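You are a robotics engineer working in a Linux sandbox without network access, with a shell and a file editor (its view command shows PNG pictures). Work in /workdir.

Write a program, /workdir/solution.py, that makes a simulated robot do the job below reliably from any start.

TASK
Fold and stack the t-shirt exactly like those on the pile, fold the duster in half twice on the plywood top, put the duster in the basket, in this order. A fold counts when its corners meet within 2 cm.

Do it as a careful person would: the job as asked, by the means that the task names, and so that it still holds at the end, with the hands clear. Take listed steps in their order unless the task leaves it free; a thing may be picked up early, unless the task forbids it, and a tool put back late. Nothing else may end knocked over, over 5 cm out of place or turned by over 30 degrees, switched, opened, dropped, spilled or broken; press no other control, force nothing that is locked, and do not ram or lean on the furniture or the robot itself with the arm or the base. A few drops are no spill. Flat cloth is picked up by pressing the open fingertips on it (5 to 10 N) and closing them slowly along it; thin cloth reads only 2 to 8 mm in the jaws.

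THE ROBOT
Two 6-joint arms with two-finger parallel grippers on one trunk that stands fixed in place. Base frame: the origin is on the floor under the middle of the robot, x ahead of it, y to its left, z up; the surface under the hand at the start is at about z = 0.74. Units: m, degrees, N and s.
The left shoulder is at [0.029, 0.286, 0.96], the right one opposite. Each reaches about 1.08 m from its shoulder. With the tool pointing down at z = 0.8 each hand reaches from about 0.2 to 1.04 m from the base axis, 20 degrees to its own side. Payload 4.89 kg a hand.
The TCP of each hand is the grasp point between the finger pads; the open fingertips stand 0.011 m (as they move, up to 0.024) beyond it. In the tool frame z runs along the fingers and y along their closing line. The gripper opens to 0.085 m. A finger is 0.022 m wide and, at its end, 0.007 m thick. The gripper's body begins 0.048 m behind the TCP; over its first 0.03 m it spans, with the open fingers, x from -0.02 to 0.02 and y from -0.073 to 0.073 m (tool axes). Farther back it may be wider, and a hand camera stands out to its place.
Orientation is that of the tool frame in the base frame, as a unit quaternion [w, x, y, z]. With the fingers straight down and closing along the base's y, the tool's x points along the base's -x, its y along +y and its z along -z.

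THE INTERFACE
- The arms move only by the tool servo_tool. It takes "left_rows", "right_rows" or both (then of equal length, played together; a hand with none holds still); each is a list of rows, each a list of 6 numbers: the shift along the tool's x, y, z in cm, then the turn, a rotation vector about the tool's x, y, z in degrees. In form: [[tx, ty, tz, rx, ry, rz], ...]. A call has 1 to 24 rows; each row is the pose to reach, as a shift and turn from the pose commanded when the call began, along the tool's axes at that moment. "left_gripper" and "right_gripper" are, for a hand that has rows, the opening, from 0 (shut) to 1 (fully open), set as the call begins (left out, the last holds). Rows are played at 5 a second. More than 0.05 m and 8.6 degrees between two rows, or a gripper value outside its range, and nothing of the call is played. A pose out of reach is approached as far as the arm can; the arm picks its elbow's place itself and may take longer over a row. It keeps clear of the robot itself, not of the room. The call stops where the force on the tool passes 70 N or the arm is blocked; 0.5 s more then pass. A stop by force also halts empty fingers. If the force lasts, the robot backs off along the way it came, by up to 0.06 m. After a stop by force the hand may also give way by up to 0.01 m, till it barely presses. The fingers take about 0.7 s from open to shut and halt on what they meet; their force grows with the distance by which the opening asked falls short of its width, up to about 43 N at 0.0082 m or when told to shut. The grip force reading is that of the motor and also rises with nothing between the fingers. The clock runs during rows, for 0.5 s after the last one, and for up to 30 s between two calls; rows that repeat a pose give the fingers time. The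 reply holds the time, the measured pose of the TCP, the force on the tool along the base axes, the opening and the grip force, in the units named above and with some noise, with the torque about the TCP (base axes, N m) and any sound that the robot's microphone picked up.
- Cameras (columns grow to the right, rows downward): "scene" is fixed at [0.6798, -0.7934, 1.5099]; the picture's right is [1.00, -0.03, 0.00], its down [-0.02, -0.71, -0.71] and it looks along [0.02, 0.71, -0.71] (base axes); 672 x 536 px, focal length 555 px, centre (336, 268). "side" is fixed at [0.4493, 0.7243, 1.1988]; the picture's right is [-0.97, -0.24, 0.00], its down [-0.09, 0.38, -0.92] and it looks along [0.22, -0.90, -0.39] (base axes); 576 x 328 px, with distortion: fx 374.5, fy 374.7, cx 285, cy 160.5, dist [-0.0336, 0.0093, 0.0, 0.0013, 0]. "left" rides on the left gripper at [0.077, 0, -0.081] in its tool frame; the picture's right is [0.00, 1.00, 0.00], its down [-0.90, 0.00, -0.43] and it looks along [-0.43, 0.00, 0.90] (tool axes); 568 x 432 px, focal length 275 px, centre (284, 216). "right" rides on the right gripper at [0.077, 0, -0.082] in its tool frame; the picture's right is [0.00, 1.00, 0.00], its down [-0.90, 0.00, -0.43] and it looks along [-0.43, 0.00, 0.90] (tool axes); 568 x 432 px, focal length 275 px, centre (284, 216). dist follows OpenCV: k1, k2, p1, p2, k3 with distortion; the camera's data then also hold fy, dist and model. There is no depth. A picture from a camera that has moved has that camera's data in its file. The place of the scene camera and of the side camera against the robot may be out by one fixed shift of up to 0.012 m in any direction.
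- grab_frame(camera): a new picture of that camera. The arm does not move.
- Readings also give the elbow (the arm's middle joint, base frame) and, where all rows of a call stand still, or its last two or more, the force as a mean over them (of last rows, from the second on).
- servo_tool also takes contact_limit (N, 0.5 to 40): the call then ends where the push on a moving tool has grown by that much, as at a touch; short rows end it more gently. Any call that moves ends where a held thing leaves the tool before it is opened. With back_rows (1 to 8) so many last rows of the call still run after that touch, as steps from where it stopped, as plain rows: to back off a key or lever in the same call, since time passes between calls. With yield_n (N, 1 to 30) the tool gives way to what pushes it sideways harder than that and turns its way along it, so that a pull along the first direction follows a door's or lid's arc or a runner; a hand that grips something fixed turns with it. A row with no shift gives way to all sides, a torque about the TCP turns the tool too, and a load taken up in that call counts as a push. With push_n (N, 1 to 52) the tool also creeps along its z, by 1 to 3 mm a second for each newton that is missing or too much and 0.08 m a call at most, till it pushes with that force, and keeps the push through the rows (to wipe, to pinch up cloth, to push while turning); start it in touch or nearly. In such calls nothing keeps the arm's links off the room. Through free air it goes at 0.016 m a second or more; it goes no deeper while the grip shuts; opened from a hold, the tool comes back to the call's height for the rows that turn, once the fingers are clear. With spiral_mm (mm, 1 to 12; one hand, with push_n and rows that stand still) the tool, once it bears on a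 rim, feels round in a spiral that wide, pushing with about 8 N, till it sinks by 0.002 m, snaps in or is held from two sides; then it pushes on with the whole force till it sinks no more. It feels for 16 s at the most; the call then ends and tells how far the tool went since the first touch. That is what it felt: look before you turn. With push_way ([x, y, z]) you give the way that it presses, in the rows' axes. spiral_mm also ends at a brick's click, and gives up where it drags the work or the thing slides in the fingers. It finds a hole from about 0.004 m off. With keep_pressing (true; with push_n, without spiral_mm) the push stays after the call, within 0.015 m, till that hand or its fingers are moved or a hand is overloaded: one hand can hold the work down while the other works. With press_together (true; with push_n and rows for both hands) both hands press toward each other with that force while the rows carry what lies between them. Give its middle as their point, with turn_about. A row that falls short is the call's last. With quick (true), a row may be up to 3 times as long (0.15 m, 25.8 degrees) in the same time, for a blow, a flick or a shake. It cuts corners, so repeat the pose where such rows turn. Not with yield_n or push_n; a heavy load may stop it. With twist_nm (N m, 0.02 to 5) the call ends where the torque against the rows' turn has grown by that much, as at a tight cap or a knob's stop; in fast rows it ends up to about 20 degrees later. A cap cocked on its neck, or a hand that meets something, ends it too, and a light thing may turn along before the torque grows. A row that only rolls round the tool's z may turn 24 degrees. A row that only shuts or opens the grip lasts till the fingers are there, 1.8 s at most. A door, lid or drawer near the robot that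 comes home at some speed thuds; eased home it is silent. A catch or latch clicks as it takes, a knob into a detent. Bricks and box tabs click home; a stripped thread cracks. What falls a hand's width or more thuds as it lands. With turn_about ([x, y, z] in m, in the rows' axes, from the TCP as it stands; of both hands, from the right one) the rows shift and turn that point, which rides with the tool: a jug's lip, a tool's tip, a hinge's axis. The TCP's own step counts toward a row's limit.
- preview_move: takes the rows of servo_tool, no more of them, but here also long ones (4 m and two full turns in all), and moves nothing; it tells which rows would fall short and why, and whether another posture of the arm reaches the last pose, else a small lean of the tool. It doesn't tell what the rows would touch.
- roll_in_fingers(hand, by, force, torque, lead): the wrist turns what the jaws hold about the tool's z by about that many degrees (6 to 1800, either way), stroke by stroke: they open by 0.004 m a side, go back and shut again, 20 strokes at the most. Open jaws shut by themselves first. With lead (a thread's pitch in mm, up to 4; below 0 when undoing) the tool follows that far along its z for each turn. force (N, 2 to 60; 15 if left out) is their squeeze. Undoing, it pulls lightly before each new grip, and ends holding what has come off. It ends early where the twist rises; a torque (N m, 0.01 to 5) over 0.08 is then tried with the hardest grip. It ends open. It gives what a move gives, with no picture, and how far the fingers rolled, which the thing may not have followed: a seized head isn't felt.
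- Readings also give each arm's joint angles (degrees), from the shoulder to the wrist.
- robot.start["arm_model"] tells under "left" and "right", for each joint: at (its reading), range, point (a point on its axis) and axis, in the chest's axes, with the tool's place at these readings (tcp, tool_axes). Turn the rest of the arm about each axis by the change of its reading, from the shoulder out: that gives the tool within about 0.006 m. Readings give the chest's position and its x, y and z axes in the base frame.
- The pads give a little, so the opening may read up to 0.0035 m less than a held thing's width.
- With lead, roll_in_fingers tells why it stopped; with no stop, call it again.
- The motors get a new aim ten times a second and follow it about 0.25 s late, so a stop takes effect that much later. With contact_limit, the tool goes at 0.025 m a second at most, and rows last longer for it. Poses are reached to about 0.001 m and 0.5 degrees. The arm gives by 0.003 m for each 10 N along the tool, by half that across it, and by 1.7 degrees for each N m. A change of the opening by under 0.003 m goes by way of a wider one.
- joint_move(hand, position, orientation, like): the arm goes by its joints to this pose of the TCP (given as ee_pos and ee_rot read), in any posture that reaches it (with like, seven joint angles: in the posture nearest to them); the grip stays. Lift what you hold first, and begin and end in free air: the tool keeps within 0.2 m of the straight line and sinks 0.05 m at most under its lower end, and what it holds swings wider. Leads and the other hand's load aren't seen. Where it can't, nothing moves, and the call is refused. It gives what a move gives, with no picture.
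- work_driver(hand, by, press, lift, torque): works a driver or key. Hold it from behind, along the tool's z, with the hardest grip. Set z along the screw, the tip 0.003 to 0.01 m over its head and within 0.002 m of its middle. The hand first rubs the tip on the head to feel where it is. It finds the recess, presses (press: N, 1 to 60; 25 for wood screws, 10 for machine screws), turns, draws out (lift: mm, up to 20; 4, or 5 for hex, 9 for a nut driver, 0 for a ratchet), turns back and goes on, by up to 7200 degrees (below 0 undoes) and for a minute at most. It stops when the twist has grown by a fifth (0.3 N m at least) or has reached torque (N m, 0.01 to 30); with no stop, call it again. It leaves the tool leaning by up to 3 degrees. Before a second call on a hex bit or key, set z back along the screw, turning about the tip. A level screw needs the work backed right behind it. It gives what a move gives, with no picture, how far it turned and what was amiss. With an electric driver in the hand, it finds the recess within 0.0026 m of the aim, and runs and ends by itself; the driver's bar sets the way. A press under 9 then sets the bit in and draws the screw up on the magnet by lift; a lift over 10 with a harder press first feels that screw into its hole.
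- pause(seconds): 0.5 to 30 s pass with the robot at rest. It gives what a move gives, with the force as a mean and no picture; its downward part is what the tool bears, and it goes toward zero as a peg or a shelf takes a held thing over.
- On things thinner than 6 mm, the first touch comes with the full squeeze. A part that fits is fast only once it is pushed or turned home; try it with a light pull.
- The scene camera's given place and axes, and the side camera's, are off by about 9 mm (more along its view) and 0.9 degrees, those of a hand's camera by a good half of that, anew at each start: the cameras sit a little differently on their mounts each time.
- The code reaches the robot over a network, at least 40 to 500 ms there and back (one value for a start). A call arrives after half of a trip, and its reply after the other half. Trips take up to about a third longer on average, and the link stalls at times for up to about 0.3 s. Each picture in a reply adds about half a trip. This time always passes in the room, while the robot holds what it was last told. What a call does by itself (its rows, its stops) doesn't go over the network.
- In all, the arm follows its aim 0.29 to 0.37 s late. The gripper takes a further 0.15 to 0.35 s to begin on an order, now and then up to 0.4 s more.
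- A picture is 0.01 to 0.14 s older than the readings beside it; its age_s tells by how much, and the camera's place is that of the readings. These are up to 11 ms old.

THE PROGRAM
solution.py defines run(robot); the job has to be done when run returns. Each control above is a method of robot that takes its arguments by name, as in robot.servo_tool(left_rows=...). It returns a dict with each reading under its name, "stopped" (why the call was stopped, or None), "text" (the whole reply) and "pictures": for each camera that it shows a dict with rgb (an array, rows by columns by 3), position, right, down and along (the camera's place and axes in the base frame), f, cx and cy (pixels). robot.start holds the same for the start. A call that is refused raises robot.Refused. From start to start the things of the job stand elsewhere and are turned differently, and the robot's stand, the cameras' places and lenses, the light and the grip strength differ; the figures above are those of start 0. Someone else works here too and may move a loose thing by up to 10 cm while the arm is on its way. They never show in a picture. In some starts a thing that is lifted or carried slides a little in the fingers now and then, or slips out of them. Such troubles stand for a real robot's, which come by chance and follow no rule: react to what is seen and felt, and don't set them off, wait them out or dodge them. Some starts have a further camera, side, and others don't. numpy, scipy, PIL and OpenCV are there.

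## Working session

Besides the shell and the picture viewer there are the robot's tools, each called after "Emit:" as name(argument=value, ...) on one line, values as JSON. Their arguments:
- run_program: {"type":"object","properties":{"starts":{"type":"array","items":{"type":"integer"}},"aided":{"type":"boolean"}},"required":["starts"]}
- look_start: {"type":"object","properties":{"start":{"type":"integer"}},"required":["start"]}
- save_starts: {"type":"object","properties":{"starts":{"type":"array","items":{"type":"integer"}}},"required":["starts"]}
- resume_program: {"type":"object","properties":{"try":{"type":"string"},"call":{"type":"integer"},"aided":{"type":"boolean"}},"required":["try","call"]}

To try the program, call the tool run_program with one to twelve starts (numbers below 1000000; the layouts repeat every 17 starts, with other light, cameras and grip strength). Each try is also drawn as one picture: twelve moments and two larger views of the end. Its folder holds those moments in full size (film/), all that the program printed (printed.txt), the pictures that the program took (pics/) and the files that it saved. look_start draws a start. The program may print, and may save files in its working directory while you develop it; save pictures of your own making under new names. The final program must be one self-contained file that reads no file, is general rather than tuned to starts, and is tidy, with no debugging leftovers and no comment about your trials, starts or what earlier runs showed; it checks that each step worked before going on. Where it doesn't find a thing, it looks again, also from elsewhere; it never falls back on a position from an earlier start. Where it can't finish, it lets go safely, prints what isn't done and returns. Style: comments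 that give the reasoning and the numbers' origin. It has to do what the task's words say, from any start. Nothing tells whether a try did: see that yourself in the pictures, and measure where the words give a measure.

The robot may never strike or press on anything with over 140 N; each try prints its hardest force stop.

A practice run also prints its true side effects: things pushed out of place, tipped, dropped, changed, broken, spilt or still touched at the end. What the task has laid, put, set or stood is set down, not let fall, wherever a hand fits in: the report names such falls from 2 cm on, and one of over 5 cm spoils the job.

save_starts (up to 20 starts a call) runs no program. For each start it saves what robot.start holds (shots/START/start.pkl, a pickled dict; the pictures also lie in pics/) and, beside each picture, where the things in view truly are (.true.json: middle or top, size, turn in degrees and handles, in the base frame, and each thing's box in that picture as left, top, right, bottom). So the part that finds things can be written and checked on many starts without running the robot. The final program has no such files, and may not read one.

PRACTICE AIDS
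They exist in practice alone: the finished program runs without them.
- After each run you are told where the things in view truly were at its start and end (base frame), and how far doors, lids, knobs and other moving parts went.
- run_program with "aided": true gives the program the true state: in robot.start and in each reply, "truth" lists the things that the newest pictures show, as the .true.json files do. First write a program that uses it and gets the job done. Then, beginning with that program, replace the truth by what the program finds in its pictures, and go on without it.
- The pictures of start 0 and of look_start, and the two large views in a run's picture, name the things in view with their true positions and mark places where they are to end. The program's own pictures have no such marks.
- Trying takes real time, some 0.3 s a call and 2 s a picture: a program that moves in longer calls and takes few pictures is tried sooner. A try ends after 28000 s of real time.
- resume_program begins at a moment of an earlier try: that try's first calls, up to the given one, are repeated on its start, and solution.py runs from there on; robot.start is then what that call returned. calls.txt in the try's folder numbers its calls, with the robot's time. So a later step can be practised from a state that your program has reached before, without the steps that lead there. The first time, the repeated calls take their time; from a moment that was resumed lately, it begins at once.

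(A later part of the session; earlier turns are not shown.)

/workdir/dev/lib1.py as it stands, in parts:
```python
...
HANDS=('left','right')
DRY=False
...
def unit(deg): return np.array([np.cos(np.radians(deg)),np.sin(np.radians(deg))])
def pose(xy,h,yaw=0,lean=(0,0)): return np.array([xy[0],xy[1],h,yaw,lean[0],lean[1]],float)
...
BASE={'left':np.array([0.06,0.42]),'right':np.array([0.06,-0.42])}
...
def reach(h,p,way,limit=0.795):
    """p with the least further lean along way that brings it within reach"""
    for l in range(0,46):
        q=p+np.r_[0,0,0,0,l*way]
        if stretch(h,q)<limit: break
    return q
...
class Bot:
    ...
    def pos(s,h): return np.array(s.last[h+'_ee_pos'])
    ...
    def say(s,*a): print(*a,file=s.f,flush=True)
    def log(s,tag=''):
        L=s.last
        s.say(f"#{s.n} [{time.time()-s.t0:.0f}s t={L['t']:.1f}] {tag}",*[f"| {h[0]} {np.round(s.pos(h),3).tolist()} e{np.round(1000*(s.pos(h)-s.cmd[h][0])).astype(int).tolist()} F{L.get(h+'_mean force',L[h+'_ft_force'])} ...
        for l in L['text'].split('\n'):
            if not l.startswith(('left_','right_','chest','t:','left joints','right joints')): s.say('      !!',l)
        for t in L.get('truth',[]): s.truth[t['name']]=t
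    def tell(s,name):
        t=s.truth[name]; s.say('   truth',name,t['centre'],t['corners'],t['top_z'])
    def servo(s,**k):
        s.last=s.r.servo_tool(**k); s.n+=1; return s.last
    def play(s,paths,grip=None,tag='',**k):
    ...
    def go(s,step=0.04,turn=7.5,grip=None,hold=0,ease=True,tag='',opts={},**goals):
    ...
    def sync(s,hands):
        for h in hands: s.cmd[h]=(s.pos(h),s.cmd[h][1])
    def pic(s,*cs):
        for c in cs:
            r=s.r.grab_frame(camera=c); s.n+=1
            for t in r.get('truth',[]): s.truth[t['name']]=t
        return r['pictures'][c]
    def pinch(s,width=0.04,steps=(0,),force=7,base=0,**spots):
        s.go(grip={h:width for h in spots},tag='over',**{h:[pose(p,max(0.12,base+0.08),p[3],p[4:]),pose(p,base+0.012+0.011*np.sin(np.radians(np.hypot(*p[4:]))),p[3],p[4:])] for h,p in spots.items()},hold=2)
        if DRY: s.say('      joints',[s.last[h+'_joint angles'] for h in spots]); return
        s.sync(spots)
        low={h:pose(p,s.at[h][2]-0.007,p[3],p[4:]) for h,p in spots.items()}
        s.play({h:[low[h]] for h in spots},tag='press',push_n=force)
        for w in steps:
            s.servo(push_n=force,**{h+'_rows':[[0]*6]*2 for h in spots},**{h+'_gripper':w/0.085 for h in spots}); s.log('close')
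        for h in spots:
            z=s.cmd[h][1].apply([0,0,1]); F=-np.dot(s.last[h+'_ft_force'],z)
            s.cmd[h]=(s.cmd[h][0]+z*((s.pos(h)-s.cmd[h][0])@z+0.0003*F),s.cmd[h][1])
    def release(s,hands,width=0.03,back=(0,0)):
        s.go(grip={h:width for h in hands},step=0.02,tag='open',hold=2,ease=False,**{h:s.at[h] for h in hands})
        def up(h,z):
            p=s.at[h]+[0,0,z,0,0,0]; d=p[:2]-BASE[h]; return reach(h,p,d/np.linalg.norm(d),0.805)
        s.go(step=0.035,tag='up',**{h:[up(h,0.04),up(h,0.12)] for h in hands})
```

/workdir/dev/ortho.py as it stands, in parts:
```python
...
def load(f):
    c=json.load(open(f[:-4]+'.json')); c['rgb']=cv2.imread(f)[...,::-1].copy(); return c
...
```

View /workdir/tmp/m.png

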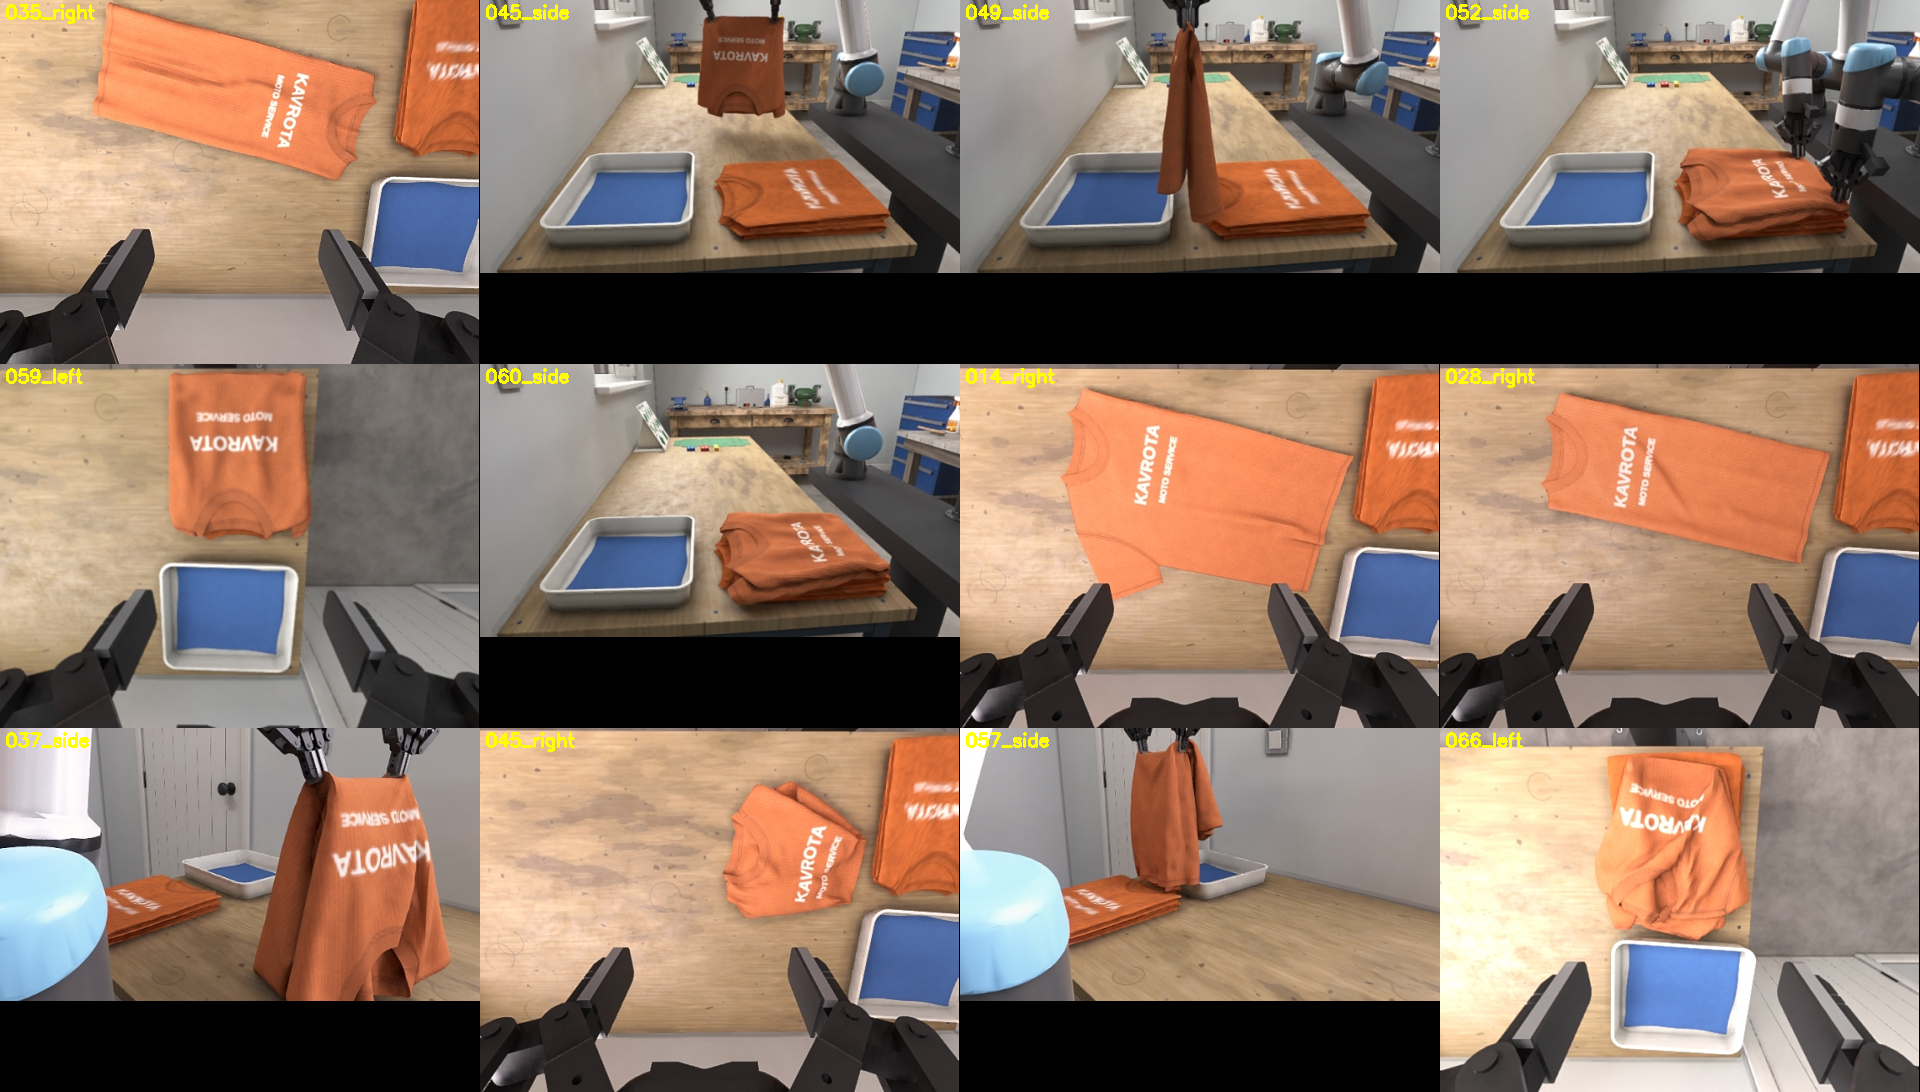

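```bash
cd /workdir && grep -n -i -A12 "mid\|def pair" dev/e3.py | head -60; for s in 0 1 3; do echo == $s; grep -E "close|!!" runs/007_start$s/log.txt | sed -E 's/e\[[^]]*\]//g' | cut -c1-170 | tail -12; done
```

```text
13:    """ends of the line off (toward far) from the middle of a shirt whose axis toward +y is at angle a"""
14-    u=unit(a); n=unit(a-90); e=(0.298,0.33) if collar>0 else (0.33,0.298)
15-    return {'left':c+off*n+(e[0]+spread/2)*u,'right':c+off*n-(e[1]+spread/2)*u}
16-def fold_under(b,c0,a0,c1,a1,collar,side,path,spread,steps,tilt=0,lift=None,flip=False):
17-    """side +1 far, -1 near"""
18-    P=ridge(c0,a0,collar,side*HALF)
19-    L=reach('left',pose(P['left'],0,a0),-unit(a0)); ll=np.hypot(*L[4:]); b.say('lean',ll)
20-    b.pinch(steps=steps,left=L,right=pose(P['right'],0,a0-180*(tilt>0)))
21-    W={h:[] for h in HANDS}
22-    def add(f,inward,h,t=0):
23-        a=a0+(a1-a0)*f; Q=ridge(c0+(c1-c0)*f,a,collar,side*(HALF-inward),spread)
24-        tv=-side*t*unit(a-90)
25-        W['left'].append(reach('left',pose(Q['left'],h,a,tv-ll*unit(a)),-unit(a))); W['right'].append(pose(Q['right'],h,a-180*(tilt>0),tv))
== 0
#3 [178s t=13.0] close | l [0.421, -0.187, 0.766]  F[1.21, -0.48, 7.01] o0.0045 | r [0.51, -0.808, 0.766]  F[-1.2, 0.86, 6.91] o0.0035
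#16 [525s t=42.9] close | l [0.672, -0.189, 0.767]  F[-1.0, -0.71, 6.82] o0.0033 | r [0.521, -0.798, 0.767]  F[-1.08, 0.78, 7.1] o0.0034
#29 [958s t=75.0] close | l [0.373, -0.421, 0.769]  F[-0.17, -1.92, 6.96] o0.0076 | r [0.573, -0.47, 0.771]  F[-0.89, -0.05, 7.42] o0.0074
== 1
#3 [72s t=8.1] close | l [0.729, -0.128, 0.766]  F[-0.88, -1.02, 6.65] o0.0202 | r [0.729, -0.756, 0.766]  F[-0.91, 0.5, 8.03] o0.0187
#4 [137s t=10.5] close | l [0.729, -0.128, 0.766]  F[0.99, -0.66, 6.63] o0.0044 | r [0.729, -0.756, 0.766]  F[0.14, 0.7, 7.19] o0.0038
#17 [522s t=35.9] close | l [0.421, -0.093, 0.767]  F[0.07, -1.4, 7.09] o0.0191 | r [0.269, -0.702, 0.768]  F[0.67, 0.71, 7.02] o0.0203
#18 [562s t=38.3] close | l [0.42, -0.093, 0.767]  F[0.63, 0.15, 7.15] o0.0028 | r [0.269, -0.702, 0.767]  F[0.38, 0.76, 7.45] o0.0
#31 [868s t=66.4] close | l [0.373, -0.421, 0.766]  F[-0.96, -0.26, 6.54] o0.0205 | r [0.573, -0.471, 0.769]  F[-1.22, -0.21, 8.06] o0.0199
#32 [973s t=72.4] close | l [0.373, -0.422, 0.766]  F[-0.68, -1.55, 7.05] o0.0035 | r [0.572, -0.471, 0.769]  F[0.27, -0.91, 7.08] o0.0035
== 3
#4 [180s t=13.3] close | l [0.527, 0.191, 1.063]  F[-0.14, -0.41, -0.14] o0.0855 | r [0.602, -0.189, 0.766]  F[1.11, -2.36, 7.31] o0.0053
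#10 [388s t=36.7] close | l [0.696, 0.211, 0.77]  F[-0.41, -0.05, 7.66] o0.0145 | r [0.687, 0.001, 0.77]  F[-0.36, -0.7, 6.57] o0.0147
#11 [410s t=42.9] close | l [0.696, 0.211, 0.769]  F[0.65, 0.76, 6.64] o0.0 | r [0.687, 0.001, 0.77]  F[-0.09, -0.73, 7.25] o0.0001
#23 [451s t=69.3] close | l [0.803, 0.223, 0.77]  F[-0.17, -0.01, 3.57] o0.0151 | r [0.789, -0.015, 0.77]  F[-0.6, -0.29, 5.09] o0.0151
#24 [476s t=75.5] close | l [0.803, 0.224, 0.77]  F[0.44, 0.99, 6.91] o0.0 | r [0.789, -0.016, 0.77]  F[-0.19, -0.91, 6.77] o0.0018
      !! stopped in row 3 (right hand): the held thing left the tool; the commanded pose is now the measured one
      !! off left [4.8, 49.7, 0.0, 72.5, 122.2, 89.8, 1.3]
      !! off right [19.7, 58.5, 0.0, 54.8, 113.3, 90.1, 23.5]
#35 [511s t=97.6] close | l [0.559, 0.1, 1.063]  F[-0.01, 0.08, 0.28] o0.0851 | r [0.775, 0.1, 0.77]  F[0.21, 0.63, 7.28] o0.0117
#36 [531s t=103.8] close | l [0.559, 0.1, 1.063]  F[0.2, 0.24, -0.05] o0.0851 | r [0.776, 0.1, 0.77]  F[-0.9, -0.33, 7.63] o0.0027
#48 [605s t=126.9] close | l [0.559, 0.1, 1.063]  F[-0.06, -0.06, 0.29] o0.0851 | r [0.737, -0.009, 0.771]  F[0.18, 0.61, 7.76] o0.0148
#49 [616s t=129.3] close | l [0.559, 0.1, 1.063]  F[0.14, 0.02, 0.11] o0.0851 | r [0.737, -0.009, 0.771]  F[-0.8, 0.18, 7.11] o0.0039
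```

```bash
cd /workdir && sed -n '25,200p' dev/e3.py
```

```text
        W['left'].append(reach('left',pose(Q['left'],h,a,tv-ll*unit(a)),-unit(a))); W['right'].append(pose(Q['right'],h,a-180*(tilt>0),tv))
    for f,i,h in lift: add(f,i,h)
    b.go(step=0.035,hold=2,tag='lift',**W)
    if not DRY: b.pic('right','side')
    W={h:[] for h in HANDS}
    for k,(i,h) in enumerate(path): add(1,i,h,tilt*(k+1)/len(path))
    b.go(step=0.025,tag='lay',**W)
    if not DRY: b.pic('right')
    b.release(HANDS,back=side*unit(a1-90)*0.03*(tilt>0))
def half_fold(b,c,a,spread,steps,lean):
    u=unit(a); n=unit(a-90)
    b.pinch(steps=steps,left=pose(c-0.10*n,0,a-90),right=pose(c+0.10*n,0,a-90,-lean*n))
    def both(c,a,h,ll=(0,0)):
        n=unit(a-90); w=0.10+spread/2
        return pose(c-w*n,h,a-90,ll),pose(c+w*n,h,a-90,-lean*n)
    S=[both(c,a,0.03),both(c+0.02*u,a,0.2,-15*u),both(c+0.06*u,a,0.40,-20*u)]
    b.go(step=0.04,tag='lift',left=[s[0] for s in S],right=[s[1] for s in S],hold=2)
    if not DRY: b.pic('scene','side')
    S=[both(np.array([0.6,-0.15]),a/2,0.42),both(np.array([0.635,0.095]),0,0.40)]
    b.go(step=0.035,turn=6,tag='carry',left=[s[0] for s in S],right=[s[1] for s in S],hold=2)
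    if not DRY: b.pic('scene','side')
    S=[both(np.array([x,0.095]),0,h) for x,h in [(0.625,0.37),(0.36,0.12),(0.275,0.055)]]
    b.go(step=0.025,tag='lay',left=[s[0] for s in S],right=[s[1] for s in S])
    if not DRY: b.pic('side')
    b.release(HANDS)
def lane_shirt(b,first,spread,steps,tilt,lean):
    c0,u=shirt_truth(b); collar=1 if u[1]>0 else -1; a0=heading(u*collar)
    c1,a1=np.array([0.47,-0.445]),76
    fold_under(b,c0,a0,c1,a1,collar,first,[(0.14,0.12),(0.015,0.012)],spread,steps,tilt,lift=[(0,0.005,0.04),(0.3,0.1,0.2),(0.7,0.22,0.30),(1,0.29,0.26)])
    look(b)
    fold_under(b,c1,a1,c1,a1,collar,-first,[(0.12,0.105),(0.018,0.014)],spread,steps,tilt,lift=[(0,0.008,0.04),(0,0.06,0.13),(0,0.15,0.21),(0,0.245,0.24)])
    look(b)
    half_fold(b,c1,a1,spread/3,steps,lean)
    look(b)
    if not DRY: b.pic('left','side')
def lane_duster(b,steps,single):
    c0,u=shirt_truth(b); collar=1 if u[1]>0 else -1; a0=heading(u*collar)
    p=c0+0.27*unit(a0)
    b.pinch(steps=steps,right=pose(p,0,0))
    b.go(right=[pose(p+[0,-0.1],0.12),pose((0.6,-0.6),0.2),pose((0.6,-0.95),0.08)],step=0.043,tag='away')
    b.go(right=pose((0.6,-0.8),0.3),grip={'right':0.06},tag='drop',step=0.043)
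    def frame():
        C=np.array(b.truth['duster']['corners'])[:,:2]; c=C.mean(0)
        e=max([C[1]-C[0],C[2]-C[1],C[3]-C[2],C[0]-C[3]],key=lambda v:v[0]/np.linalg.norm(v))
        return c,heading(e)
    c,a=frame(); u=unit(a); n=unit(a+90)
    def both(c,a,h,w): return dict(left=pose(c+w*unit(a+90),h,a),right=pose(c-w*unit(a+90),h,a))
    def seq(L): return {h:[l[h] for l in L] for h in HANDS}
    b.go(tag='to',**both(c-0.105*u,a,0.25,0.105))
    b.pinch(steps=steps,base=0.004,width=0.03,**both(c-0.105*u,a,0,0.105))
    w=0.105+0.002
    b.go(tag='lift',step=0.035,**seq([both(c-0.1*u,a,0.05,w),both(c-0.03*u,a,0.2,w),both(c-0.03*u,a,0.32,w)]))
    if not DRY: b.pic('scene','side')
    b.go(tag='carry',step=0.04,**seq([both(np.array([0.68,-0.25]),0,0.31,w),both(np.array([0.66,-0.25]),0,0.24,w)]))
    b.go(tag='lay',step=0.025,**seq([both(np.array([0.46,-0.25]),0,0.06,w),both(np.array([0.39,-0.25]),0,0.012,w)]))
    b.release(HANDS)
    def dlook():
        b.go(right=pose((0.53,-0.28),0.27,0,(-15,0)),left=pose((0.55,0.1),0.3,0,(-12,0)),grip={'left':0.085,'right':0.085},tag='look',step=0.045)
        if not DRY: b.pic('right'); b.tell('duster')
    dlook()
    c,a=frame()
    if DRY: c,a=np.array([0.5,-0.25]),0
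    u=unit(a); w=0.122
    b.pinch(steps=steps,width=0.03,**both(c,a,0,0.12))
    b.go(tag='lift',step=0.03,**seq([both(c,a,0.13,w)]))
    if not DRY: b.pic('side','right')
    b.go(tag='lay',step=0.02,**seq([both(c-0.03*u,a,0.105,w),both(c-0.11*u,a,0.035,w),both(c-0.15*u,a,0.012,w)]))
    b.release(HANDS); dlook()
    c,a=frame()
    if DRY: c,a=np.array([0.42,-0.25]),0
    n=unit(a+90)
    b.pinch(steps=steps,width=0.04,right=pose(c,0,a))
    b.go(tag='lift',step=0.03,right=pose(c,0.15,a))
    if not DRY: b.pic('side','right','scene')
    b.go(tag='lay',step=0.02,right=[pose(c-0.03*n,0.12,a),pose(c-0.13*n,0.035,a),pose(c-0.17*n,0.015,a)])
    b.release(['right']); dlook()
    c,a=frame()
    if DRY: c,a=np.array([0.42,-0.35]),0
    b.pinch(steps=steps,width=0.05,right=pose(c,0,a))
    b.go(tag='lift',step=0.03,right=pose(c,0.16,a))
    if not DRY: b.pic('side','right','scene')
    k=np.array(b.truth['wash basket']['top'][:2])
    b.go(tag='carry',step=0.04,right=[pose(k+[-0.02,-0.02],0.18,a),pose(k+[-0.02,-0.02],0.025,a)])
    b.release(['right'])
    b.go(right=pose((0.55,-0.28),0.3,0),left=pose((0.75,0.1),0.3,0,(-12,0)),grip={'left':0.085},tag='look')
    if not DRY: b.pic('left'); b.tell('duster')
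def run(robot):
    b=Bot(robot); key=round(b.pos('left')[0],4)
    if key==0.5335: lane_shirt(b,-1,0.01,(0,),0,15)       # start 0
    if key==0.5392: lane_shirt(b,-1,0.02,(0.02,0),25,20)  # start 6
    if key==0.5221: lane_shirt(b,+1,0.006,(0.02,0),0,15)  # start 1
    if key==0.527: lane_duster(b,(0.015,0),True)          # start 3
```

```bash
cd /workdir
python3 - <<'E'
s=open('/workdir/dev/lib1.py').read()
a=s.index("    def pinch(s"); b=s.index("    def release(s")
s=s[:a]+'''    def pinch(s,width=0.04,steps=(0.5,0),force=7,base=0,tries=2,least=0.0015,**spots):
        s.go(grip={h:width for h in spots},tag='over',**{h:[pose(p,max(0.12,base+0.08) if s.at[h][2]>0.06+base else base+0.03,p[3],p[4:]),pose(p,base+0.010+0.011*np.sin(np.radians(np.hypot(*p[4:]))),p[3],p[4:])] for h,p in spots.items()},hold=1)
        if DRY: s.say('      joints',[s.last[h+'_joint angles'] for h in spots]); return
        low={h:pose(p,s.at[h][2]-0.007,p[3],p[4:]) for h,p in spots.items()}
        s.play({h:[low[h]]*4 for h in spots},tag='press',push_n=force)
        for i in range(3):
            if all(s.last[h+'_ft_force'][2]>force-2 for h in spots): break
            s.servo(push_n=force,**{h+'_rows':[[0]*6]*2 for h in spots}); s.log('press more')
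        for w in steps:
            s.servo(push_n=force,**{h+'_rows':[[0]*6]*2 for h in spots},**{h+'_gripper':w*width/0.085 for h in spots}); s.log('close')
        for h in spots:
            z=s.cmd[h][1].apply([0,0,1]); F=-np.dot(s.last[h+'_ft_force'],z)
            s.cmd[h]=(s.cmd[h][0]+z*((s.pos(h)-s.cmd[h][0])@z+0.0003*F),s.cmd[h][1])
        bad={h:p for h,p in spots.items() if s.last[h+'_opening']<least}
        if bad and tries>1:
            s.say('      !! again',list(bad))
            s.go(step=0.02,tag='off',grip={h:width for h in bad},**{h:s.at[h]+[0,0,0.02,0,0,0] for h in bad})
            s.pinch(width+0.01,(0.7,0.35,0),force+2,base,tries-1,least,**bad)
'''+s[b:]
open('/workdir/dev/lib1.py','w').write(s)
E
cat > dev/e5.py <<'E'
HALF=0.137
def shirt_truth(b):
    C=np.array(b.truth['orange t-shirt']['corners'])[:,:2]
    i=min(range(4),key=lambda i:abs(np.linalg.norm(C[i]-C[(i+1)%4])-0.498))
    a,c=C[i],C[(i+1)%4]; hem=(a+c)/2; t=(c-a)/np.linalg.norm(c-a); u=np.array([-t[1],t[0]])
    if u@(C.mean(0)-hem)<0: u=-u
    return hem+0.35*u,u
def heading(v): return np.degrees(np.arctan2(v[1],v[0]))
def seq(L): return {h:[l[h] for l in L] for h in L[0]}
def snap(b,*c):
    if not DRY: b.pic(*c)
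def look(b):
    b.go(right=pose((0.58,-0.45),0.48,0,(-15,0)),left=pose((0.5,0.1),0.45,0,(-12,0)),grip={'left':0.085,'right':0.085},tag='look',step=0.045)
    snap(b,'right'); b.tell('orange t-shirt')
def ridge(c,a,collar,off,spread=0):
    u=unit(a); n=unit(a-90); e=(0.298,0.325) if collar>0 else (0.325,0.298)
    return {'left':c+off*n+(e[0]+spread/2)*u,'right':c+off*n-(e[1]+spread/2)*u}
def fold_under(b,c0,a0,c1,a1,collar,side,lift,path,P):
    Q=ridge(c0,a0,collar,side*HALF)
    b.pinch(steps=P['steps'],left=reach('left',pose(Q['left'],0,a0),-unit(a0)),right=pose(Q['right'],0,a0-180))
    def at(f,inward,h,t=0):
        a=a0+(a1-a0)*f; Q=ridge(c0+(c1-c0)*f,a,collar,side*(HALF-inward),P['spread']*min(1,h/0.1+(t>0))); tv=-side*t*unit(a-90)
        return dict(left=reach('left',pose(Q['left'],h,a,tv),-unit(a)),right=pose(Q['right'],h,a-180,tv))
    b.go(step=0.035,tag='lift',**seq([at(*l) for l in lift]))
    b.go(step=0.03,tag='lay',**seq([at(1,i,h,P['tilt']*(k+1)/len(path)) for k,(i,h) in enumerate(path)]))
    b.release(HANDS)
def pair(c,phi,h,w,vee=(0,0),lean=(0,0),yaws=(-180,-180)):
    """left hand at c+w*unit(phi), right opposite; both lean inward; the jaws close across the line between them"""
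    t=unit(phi); l=pose(c+w*t,h,phi+yaws[0],np.array(lean)-vee[0]*t); d=l[:2]-BASE['left']
    return dict(left=reach('left',l,d/np.linalg.norm(d)),right=pose(c-w*t,h,phi+yaws[1],np.array(lean)+vee[1]*t))
def unpinch(b,hands,width,force=3):
    if DRY: return b.release(hands)
    b.servo(push_n=force,**{h+'_rows':[[0]*6]*3 for h in hands}); b.log('press')
    b.servo(**{h+'_rows':[[0,0,0,0,0,0]]*2 for h in hands},**{h+'_gripper':width/0.085 for h in hands}); b.log('spread')
    b.sync(hands); b.go(step=0.035,tag='up',**{h:[b.at[h]+[0,0,0.04,0,0,0],reach(h,b.at[h]+[0,0,0.12,0,0,0],unit(20))] for h in hands})
def shirt(b,P):
    c0,u=shirt_truth(b); collar=1 if u[1]>0 else -1; a0=heading(u*collar)
    if collar>0: c1,a1=np.array([0.475,-0.43]),a0+np.clip(80-a0,-P['rot'],P['rot'])
    else: c1,a1=np.array([0.47,-0.46]),a0+np.clip(88-a0,-10,10)
    fold_under(b,c0,a0,c1,a1,collar,-1,[(0,0.005,0.04),(0.3,0.1,0.2),(0.7,0.22,0.30),(1,0.29,0.26)],[(0.14,0.12),(0.015,0.012)],P)
    look(b)
    fold_under(b,c1,a1,c1,a1,collar,1,[(0,0.008,0.04),(0,0.06,0.13),(0,0.15,0.21),(0,0.245,0.243)],[(0.12,0.105),(0.012,0.014)],P)
    look(b)
    u=unit(a1); v=P['v']; w=v+P['sp3']/2
    if collar>0:
        phi=a1+90; Y=(-180,-180); V=(0,P['lean'])
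        b.pinch(steps=P['steps'],width=0.045,least=0.0045,**pair(c1,phi,0,v,V,yaws=Y))
        L=[pair(c1,phi,0.03,w,V,yaws=Y),pair(c1+0.02*u,phi,0.2,w,V,yaws=Y),pair(c1+0.06*u,phi,0.40,w,V,yaws=Y)]
    else:
        phi=a1-90; Y=(-180,0); e=c1+0.315*u; V=(0,0)
        b.go(tag='to',**pair(e,phi,0.2,0.11,yaws=Y))
        b.pinch(steps=P['steps'],**pair(e,phi,0,0.105,yaws=Y))
        d=np.array([0,0.135])
        b.go(step=0.03,tag='drag',**seq([pair(e+0.15*d,phi,0.04,0.108,yaws=Y),pair(e+0.6*d,phi,0.07,0.108,yaws=Y),pair(e+d,phi,0.055,0.108,yaws=Y)]))
        b.release(HANDS,0.04); look(b)
        c1=c1+d-0.012*u
        b.go(tag='to',**pair(c1,phi,0.15,v,yaws=Y))
        b.pinch(steps=P['steps'],width=0.045,least=0.0045,**pair(c1,phi,0,v,V,yaws=Y))
        L=[pair(c1,phi,0.03,w,V,yaws=Y),pair(c1+0.03*u,phi,0.2,w,V,yaws=Y),pair(c1+0.09*u,phi,0.41,w,V,yaws=Y)]
    b.go(step=0.04,tag='lift',**seq(L))
    snap(b,'side','scene')
    V=P['vee']
    b.go(step=0.035,turn=6,tag='carry',**seq([pair(np.array([0.58,-0.1]),(phi+90)/2,0.43,w,V,yaws=Y),pair(np.array([0.63,0.093]),90,0.41,w,V,yaws=Y)]))
    snap(b,'side','scene')
    b.go(step=0.03,tag='lay',**seq([pair(np.array([x,0.093]),90,h,w,V,(t,0),yaws=Y) for x,h,t in [(0.62,0.37,0),(0.36,0.125,0),(0.27,0.062,0)]]))
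    b.release(HANDS,0.035)
    look(b); snap(b,'left','side')
def duster(b,P):
    def frame():
        C=np.array(b.truth['duster']['corners'])[:,:2]; c=C.mean(0)
        e=max([C[1]-C[0],C[2]-C[1],C[3]-C[2],C[0]-C[3]],key=lambda v:v[0]/np.linalg.norm(v))
        return c,heading(e)
    def dlook(c):
        b.go(right=pose(c+[0.02,0],0.22,0,(-15,0)),left=pose((0.55,0.15),0.3,0,(-12,0)),grip={'left':0.085,'right':0.085},tag='look',step=0.045)
        snap(b,'right'); b.tell('duster')
    def both(c,a,h,w,turn=0,lean=(0,0)): return dict(left=reach('left',pose(c+w*unit(a+90),h,a+turn,lean-10*unit(a+90)*(turn!=0)),unit(a)),right=reach('right',pose(c-w*unit(a+90),h,a-turn,lean+10*unit(a+90)*(turn!=0)),unit(a)))
    c,a=frame(); u=unit(a); T=P['d1turn']; w=0.10 if T==0 else 0.115; e=P['d1e']
    b.go(tag='to',**both(c-e*u,a,0.25,w,T))
    b.pinch(steps=P['dsteps'],base=0.004,width=0.05,tries=3,**both(c-e*u,a,0,w,T))
    w+=P['d1spread']
    b.go(tag='lift',step=0.035,**seq([both(c-e*u,a,0.05,w,T),both(c-0.06*u,a,0.2,w,T),both(c-0.08*u,a,0.32,w,T)]))
    snap(b,'scene','side')
    y=-0.25
    b.go(tag='carry',step=0.04,**seq([both(np.array([0.67,y]),0,0.31,w,T),both(np.array([0.65,y]),0,0.225,w,T)]))
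    b.go(tag='lay',step=0.025,**seq([both(np.array([0.46,y]),0,0.05,w,T),both(np.array([0.40,y]),0,0.008,w,T)]))
    unpinch(b,HANDS,0.055); dlook(np.array([0.51,y]))
    c,a=frame()
    if DRY: c,a=np.array([0.51,y]),0
    if c[1]>-0.1: return
    u=unit(a); w=0.115
    b.go(tag='to',**both(c,a,0.2,w,90))
    b.pinch(steps=P['dsteps'],width=0.045,**both(c,a,0,w,90)); w+=0.003
    b.go(tag='lift',step=0.03,**seq([both(c+0.02*u,a,0.05,w,90),both(c+0.07*u,a,0.105,w,90),both(c+0.12*u,a,0.118,w,90)]))
    b.go(tag='lay',step=0.02,**seq([both(c+0.05*u,a,0.05,w,90,P['dtilt']/2*u),both(c-0.005*u,a,0.012,w,90,P['dtilt']*u)]))
    b.release(HANDS,0.025); dlook(c+0.06*u)
    c,a=frame()
    if DRY: c,a=np.array([0.57,y]),0
    n=unit(a+90); c=c-P['d3off']*unit(a)
    b.pinch(steps=P['dsteps'],width=P['d3w'],right=pose(c,0,a),least=0.0035)
    b.go(tag='lift',step=0.03,right=[pose(c+0.02*n,0.05,a),pose(c+0.08*n,0.12,a),pose(c+0.135*n,0.137,a)])
    snap(b,'side','right','scene')
    b.go(tag='lay',step=0.02,right=[pose(c+0.055*n,0.055,a,P['dtilt']/2*n),pose(c-0.005*n,0.015,a,P['dtilt']*n)])
    b.release(['right'],0.03); dlook(c+0.07*n)
    c,a=frame()
    if DRY: c,a=np.array([0.57,y+0.07]),0
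    n=unit(a+90); k=np.array(b.truth['wash basket']['top'][:2])
    if P['d4']=='crease': g=c-0.06*n; yaw=a; s=1
    elif P['d4']=='mid': g=c; yaw=a; s=0
    elif P['d4']=='near': g=c-0.035*n; yaw=a; s=1
    else: g=c+0.06*n; yaw=a; s=-1
    b.pinch(steps=P['dsteps'],width=0.065,base=0.012,right=pose(g,0,yaw))
    b.go(tag='lift',step=0.03,right=[pose(g+0.04*s*n,0.08,yaw),pose(g+0.06*s*n,0.2,yaw)],left=[pose((0.5,0.25),0.3,0),pose((0.45,0.3),0.3,0)])
    snap(b,'side','right','scene')
    k=k+[-0.03,-0.01]
    if s==0: W=[pose(k,0.2,yaw),pose(k,0.018,yaw)]
    else: W=[pose(k+0.06*s*n,0.2,yaw),pose(k+0.05*s*n,0.115,yaw),pose(k-0.06*s*n,0.018,yaw)]
    b.go(tag='carry',step=0.03,right=[reach('right',p,unit(30)) for p in W])
    unpinch(b,['right'],0.06)
    b.go(right=pose((0.55,-0.28),0.3,0),tag='off'); b.go(left=pose((0.74,k[1]),0.25,0,(0,0)),grip={'left':0.085},tag='look')
    snap(b,'left','side'); b.tell('duster')
def run(robot):
    b=Bot(robot); c=robot.start['truth']; c=[t for t in c if t['name']=='wash basket'][0]['top'][0]
    P=dict(steps=(0.5,0),spread=0.02,tilt=25,rot=10,v=0.10,lean=14,vee=(0,8),sp3=0.008,dsteps=(0.5,0),d1turn=0,d1e=0.10,d1spread=0.004,dtilt=25,d3off=0,d3w=0.05,d4='mid')
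    if c==0.817: P.update(v=0.085,lean=17,vee=(4,14),d4='crease',d3w=0.065)      # 6
    if c==0.832: P.update(d1turn=90,d1e=0.08,d4='near',dtilt=0,d3off=0.015)      # 0
    if c==0.802: P.update(d4='free',vee=(0,0))      # 1
    if c not in (0.817,0.832,0.802): P.update(v=0.085,vee=(6,6),d1e=0.085)      # 3
    shirt(b,P); duster(b,P)
E
(cat dev/lib1.py; echo DRY=True; cat dev/e5.py) > solution.py; python3 -c "
import json
for s in (0,6,1,3,4):
    print(s,[t.get('top') for t in json.load(open(f'/workdir/shots/{s}/pics/000_scene.true.json')) if t['name']=='wash basket'])" 2>&1 | tail -5
```

```text
Traceback (most recent call last):
  File "<string>", line 4, in <module>
    print(s,[t.get('top') for t in json.load(open(f'/workdir/shots/{s}/pics/000_scene.true.json')) if t['name']=='wash basket'])
                                                                                                      ~^^^^^^^^
TypeError: string indices must be integers, not 'str'
```

Emit:
run_program(starts=[0,6,1,3], aided=true)

```text
start 0: the program ran to its end; ended at 146 s after 47 calls; force stops 0; side effects: none; picture: runs/010_start0/film.png
truly, at the start (base frame, m): orange t-shirt middle [0.593, -0.445, 0.742]; duster middle [0.831, 0.082, 0.745]; plywood top top [0.63, -0.675, 0.74], turned -90.0 degrees; wash basket top [0.832, 0.081, 0.744], turned -79.0 degrees; folded orange t-shirt middle [0.434, 0.091, 0.769], turned -89.0 degrees; folded orange t-shirt middle [0.451, 0.096, 0.749], turned -91.0 degrees
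truly, at the end (base frame, m): orange t-shirt middle [0.593, -0.445, 0.742]; duster middle [0.831, 0.082, 0.745]; plywood top top [0.63, -0.675, 0.74], turned -90.0 degrees; wash basket top [0.832, 0.081, 0.744], turned -79.0 degrees; basket middle [0.832, 0.081, 0.767], turned -79.0 degrees; light switch rocker middle [1.034, 0.0, 1.193], turned to 7.0 degrees (shut -7.0, open 7.0); folded orange t-shirt middle [0.434, 0.091, 0.769], turned -89.0 degrees; folded orange t-shirt middle [0.451, 0.096, 0.749], turned -91.0 degrees
truly, parts that move: light switch rocker turns from -7 (shut) to 7 (open) degrees: 7 at the start, 7 to 7 on the way, 7 at the end

start 6: the program ran to its end; ended at 129 s after 47 calls; force stops 0; side effects: none; picture: runs/010_start6/film.png
truly, at the start (base frame, m): orange t-shirt middle [0.597, -0.445, 0.742]; duster middle [0.816, 0.069, 0.745]; plywood top top [0.63, -0.675, 0.74], turned -90.0 degrees; wash basket top [0.817, 0.068, 0.744], turned -92.0 degrees; folded orange t-shirt middle [0.433, 0.091, 0.769], turned -89.0 degrees; folded orange t-shirt middle [0.451, 0.096, 0.749], turned -91.0 degrees; basket middle [0.817, 0.068, 0.767], turned -92.0 degrees
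truly, at the end (base frame, m): orange t-shirt middle [0.597, -0.445, 0.742]; duster middle [0.816, 0.069, 0.745]; plywood top top [0.63, -0.675, 0.74], turned -90.0 degrees; wash basket top [0.817, 0.068, 0.744], turned -92.0 degrees; basket middle [0.817, 0.068, 0.767], turned -92.0 degrees; light switch rocker middle [1.034, 0.0, 1.193], turned to 7.0 degrees (shut -7.0, open 7.0); folded orange t-shirt middle [0.433, 0.091, 0.769], turned -89.0 degrees; folded orange t-shirt middle [0.451, 0.096, 0.749], turned -91.0 degrees
truly, parts that move: light switch rocker turns from -7 (shut) to 7 (open) degrees: 7 at the start, 7 to 7 on the way, 7 at the end

start 1: the program ran to its end; ended at 155 s after 57 calls; force stops 0; side effects: none; picture: runs/010_start1/film.png
truly, at the start (base frame, m): orange t-shirt middle [0.595, -0.475, 0.742]; duster middle [0.802, 0.101, 0.745]; plywood top top [0.63, -0.675, 0.74], turned -90.0 degrees; wash basket top [0.802, 0.099, 0.744], turned -94.0 degrees; folded orange t-shirt middle [0.433, 0.091, 0.769], turned -89.0 degrees; folded orange t-shirt middle [0.451, 0.096, 0.749], turned -91.0 degrees; basket middle [0.802, 0.099, 0.767], turned -94.0 degrees
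truly, at the end (base frame, m): orange t-shirt middle [0.595, -0.475, 0.742]; duster middle [0.802, 0.101, 0.745]; plywood top top [0.63, -0.675, 0.74], turned -90.0 degrees; wash basket top [0.802, 0.099, 0.744], turned -94.0 degrees; basket middle [0.802, 0.099, 0.767], turned -94.0 degrees; light switch rocker middle [1.034, 0.0, 1.193], turned to 7.0 degrees (shut -7.0, open 7.0); folded orange t-shirt middle [0.433, 0.091, 0.769], turned -89.0 degrees; folded orange t-shirt middle [0.451, 0.096, 0.749], turned -91.0 degrees
truly, parts that move: light switch rocker turns from -7 (shut) to 7 (open) degrees: 7 at the start, 7 to 7 on the way, 7 at the end

start 3: the program ran to its end; ended at 168 s after 57 calls; force stops 0; side effects: none; picture: runs/010_start3/film.png
truly, at the start (base frame, m): orange t-shirt middle [0.595, -0.475, 0.742]; duster middle [0.792, 0.105, 0.745]; plywood top top [0.63, -0.675, 0.74], turned -90.0 degrees; wash basket top [0.792, 0.103, 0.744], turned -91.0 degrees; folded orange t-shirt middle [0.434, 0.091, 0.769], turned -89.0 degrees; folded orange t-shirt middle [0.451, 0.096, 0.749], turned -91.0 degrees; basket middle [0.792, 0.103, 0.767], turned -91.0 degrees
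truly, at the end (base frame, m): orange t-shirt middle [0.595, -0.475, 0.742]; duster middle [0.792, 0.105, 0.745]; plywood top top [0.63, -0.675, 0.74], turned -90.0 degrees; wash basket top [0.792, 0.103, 0.744], turned -91.0 degrees; basket middle [0.792, 0.103, 0.767], turned -91.0 degrees; light switch rocker middle [1.034, 0.0, 1.193], turned to 7.0 degrees (shut -7.0, open 7.0); folded orange t-shirt middle [0.434, 0.091, 0.769], turned -89.0 degrees; folded orange t-shirt middle [0.451, 0.096, 0.749], turned -91.0 degrees
truly, parts that move: light switch rocker turns from -7 (shut) to 7 (open) degrees: 7 at the start, 7 to 7 on the way, 7 at the end
```

```bash
cd /workdir && for s in 0 6 1 3; do echo == $s; grep -B1 -E "!!" runs/010_start$s/log.txt | cut -c1-220; tail -1 runs/010_start$s/log.txt | cut -c1-60; done
```

```text
== 0
   truth duster [0.831, 0.082, 0.745] [[0.684, 0.202, 0.745]
== 6
   truth duster [0.816, 0.069, 0.745] [[0.688, -0.07, 0.745]
== 1
   truth duster [0.802, 0.101, 0.745] [[0.668, -0.033, 0.745
== 3
   truth duster [0.792, 0.105, 0.745] [[0.666, -0.037, 0.745
```

```bash
cd /workdir && cat dev/lib1.py dev/e5.py > solution.py
```

```text
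(no output)
```

Emit:
run_program(starts=[0,6,1,3], aided=true)

```text
start 0: the program ran to its end; ended at 270 s after 107 calls; force stops 0; side effects: none; picture: runs/011_start0/film.png
truly, at the start (base frame, m): orange t-shirt middle [0.593, -0.445, 0.742]; duster middle [0.831, 0.082, 0.745]; plywood top top [0.63, -0.675, 0.74], turned -90.0 degrees; wash basket top [0.832, 0.081, 0.744], turned -79.0 degrees; folded orange t-shirt middle [0.434, 0.091, 0.769], turned -89.0 degrees; folded orange t-shirt middle [0.451, 0.096, 0.749], turned -91.0 degrees
truly, at the end (base frame, m): orange t-shirt middle [0.407, 0.092, 0.789]; duster middle [0.791, 0.034, 0.754]; plywood top top [0.63, -0.675, 0.74], turned -90.0 degrees; wash basket top [0.832, 0.081, 0.744], turned -79.0 degrees; basket middle [0.832, 0.081, 0.767], turned -79.0 degrees; light switch rocker middle [1.034, 0.0, 1.193], turned to 7.0 degrees (shut -7.0, open 7.0); folded orange t-shirt middle [0.433, 0.091, 0.769], turned -89.0 degrees; folded orange t-shirt middle [0.451, 0.096, 0.749], turned -91.0 degrees
truly, parts that move: light switch rocker turns from -7 (shut) to 7 (open) degrees: 7 at the start, 7 to 7 on the way, 7 at the end

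start 6: the program ran to its end; ended at 224 s after 103 calls; force stops 0; side effects: none; picture: runs/011_start6/film.png
truly, at the start (base frame, m): orange t-shirt middle [0.597, -0.445, 0.742]; duster middle [0.816, 0.069, 0.745]; plywood top top [0.63, -0.675, 0.74], turned -90.0 degrees; wash basket top [0.817, 0.068, 0.744], turned -92.0 degrees; folded orange t-shirt middle [0.433, 0.091, 0.769], turned -89.0 degrees; folded orange t-shirt middle [0.451, 0.096, 0.749], turned -91.0 degrees; basket middle [0.817, 0.068, 0.767], turned -92.0 degrees
truly, at the end (base frame, m): orange t-shirt middle [0.414, 0.085, 0.79]; duster middle [0.776, 0.026, 0.757]; plywood top top [0.63, -0.675, 0.74], turned -90.0 degrees; wash basket top [0.817, 0.068, 0.744], turned -92.0 degrees; basket middle [0.817, 0.068, 0.767], turned -92.0 degrees; light switch rocker middle [1.034, 0.0, 1.193], turned to 7.0 degrees (shut -7.0, open 7.0); folded orange t-shirt middle [0.433, 0.091, 0.769], turned -89.0 degrees; folded orange t-shirt middle [0.451, 0.096, 0.749], turned -91.0 degrees
truly, parts that move: light switch rocker turns from -7 (shut) to 7 (open) degrees: 7 at the start, 7 to 7 on the way, 7 at the end

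start 1: the program ran to its end; ended at 268 s after 117 calls; force stops 0; side effects: none; picture: runs/011_start1/film.png
truly, at the start (base frame, m): orange t-shirt middle [0.595, -0.475, 0.742]; duster middle [0.802, 0.101, 0.745]; plywood top top [0.63, -0.675, 0.74], turned -90.0 degrees; wash basket top [0.802, 0.099, 0.744], turned -94.0 degrees; folded orange t-shirt middle [0.433, 0.091, 0.769], turned -89.0 degrees; folded orange t-shirt middle [0.451, 0.096, 0.749], turned -91.0 degrees; basket middle [0.802, 0.099, 0.767], turned -94.0 degrees
truly, at the end (base frame, m): orange t-shirt middle [0.415, 0.096, 0.79]; duster middle [0.759, 0.056, 0.752]; plywood top top [0.63, -0.675, 0.74], turned -90.0 degrees; wash basket top [0.803, 0.1, 0.744], turned -94.0 degrees; basket middle [0.803, 0.1, 0.767], turned -94.0 degrees; light switch rocker middle [1.034, 0.0, 1.193], turned to 7.0 degrees (shut -7.0, open 7.0); folded orange t-shirt middle [0.433, 0.091, 0.769], turned -89.0 degrees; folded orange t-shirt middle [0.451, 0.096, 0.749], turned -91.0 degrees
truly, parts that move: light switch rocker turns from -7 (shut) to 7 (open) degrees: 7 at the start, 7 to 7 on the way, 7 at the end

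start 3: the program ran to its end; ended at 284 s after 120 calls; force stops 0; side effects: none; picture: runs/011_start3/film.png
truly, at the start (base frame, m): orange t-shirt middle [0.595, -0.475, 0.742]; duster middle [0.792, 0.105, 0.745]; plywood top top [0.63, -0.675, 0.74], turned -90.0 degrees; wash basket top [0.792, 0.103, 0.744], turned -91.0 degrees; folded orange t-shirt middle [0.434, 0.091, 0.769], turned -89.0 degrees; folded orange t-shirt middle [0.451, 0.096, 0.749], turned -91.0 degrees; basket middle [0.792, 0.103, 0.767], turned -91.0 degrees
truly, at the end (base frame, m): orange t-shirt middle [0.416, 0.092, 0.79]; duster middle [0.757, 0.081, 0.758]; plywood top top [0.63, -0.675, 0.74], turned -90.0 degrees; wash basket top [0.792, 0.103, 0.744], turned -91.0 degrees; basket middle [0.792, 0.103, 0.767], turned -91.0 degrees; light switch rocker middle [1.034, 0.0, 1.193], turned to 7.0 degrees (shut -7.0, open 7.0); folded orange t-shirt middle [0.433, 0.091, 0.769], turned -89.0 degrees; folded orange t-shirt middle [0.451, 0.096, 0.749], turned -91.0 degrees
truly, parts that move: light switch rocker turns from -7 (shut) to 7 (open) degrees: 7 at the start, 7 to 7 on the way, 7 at the end
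```

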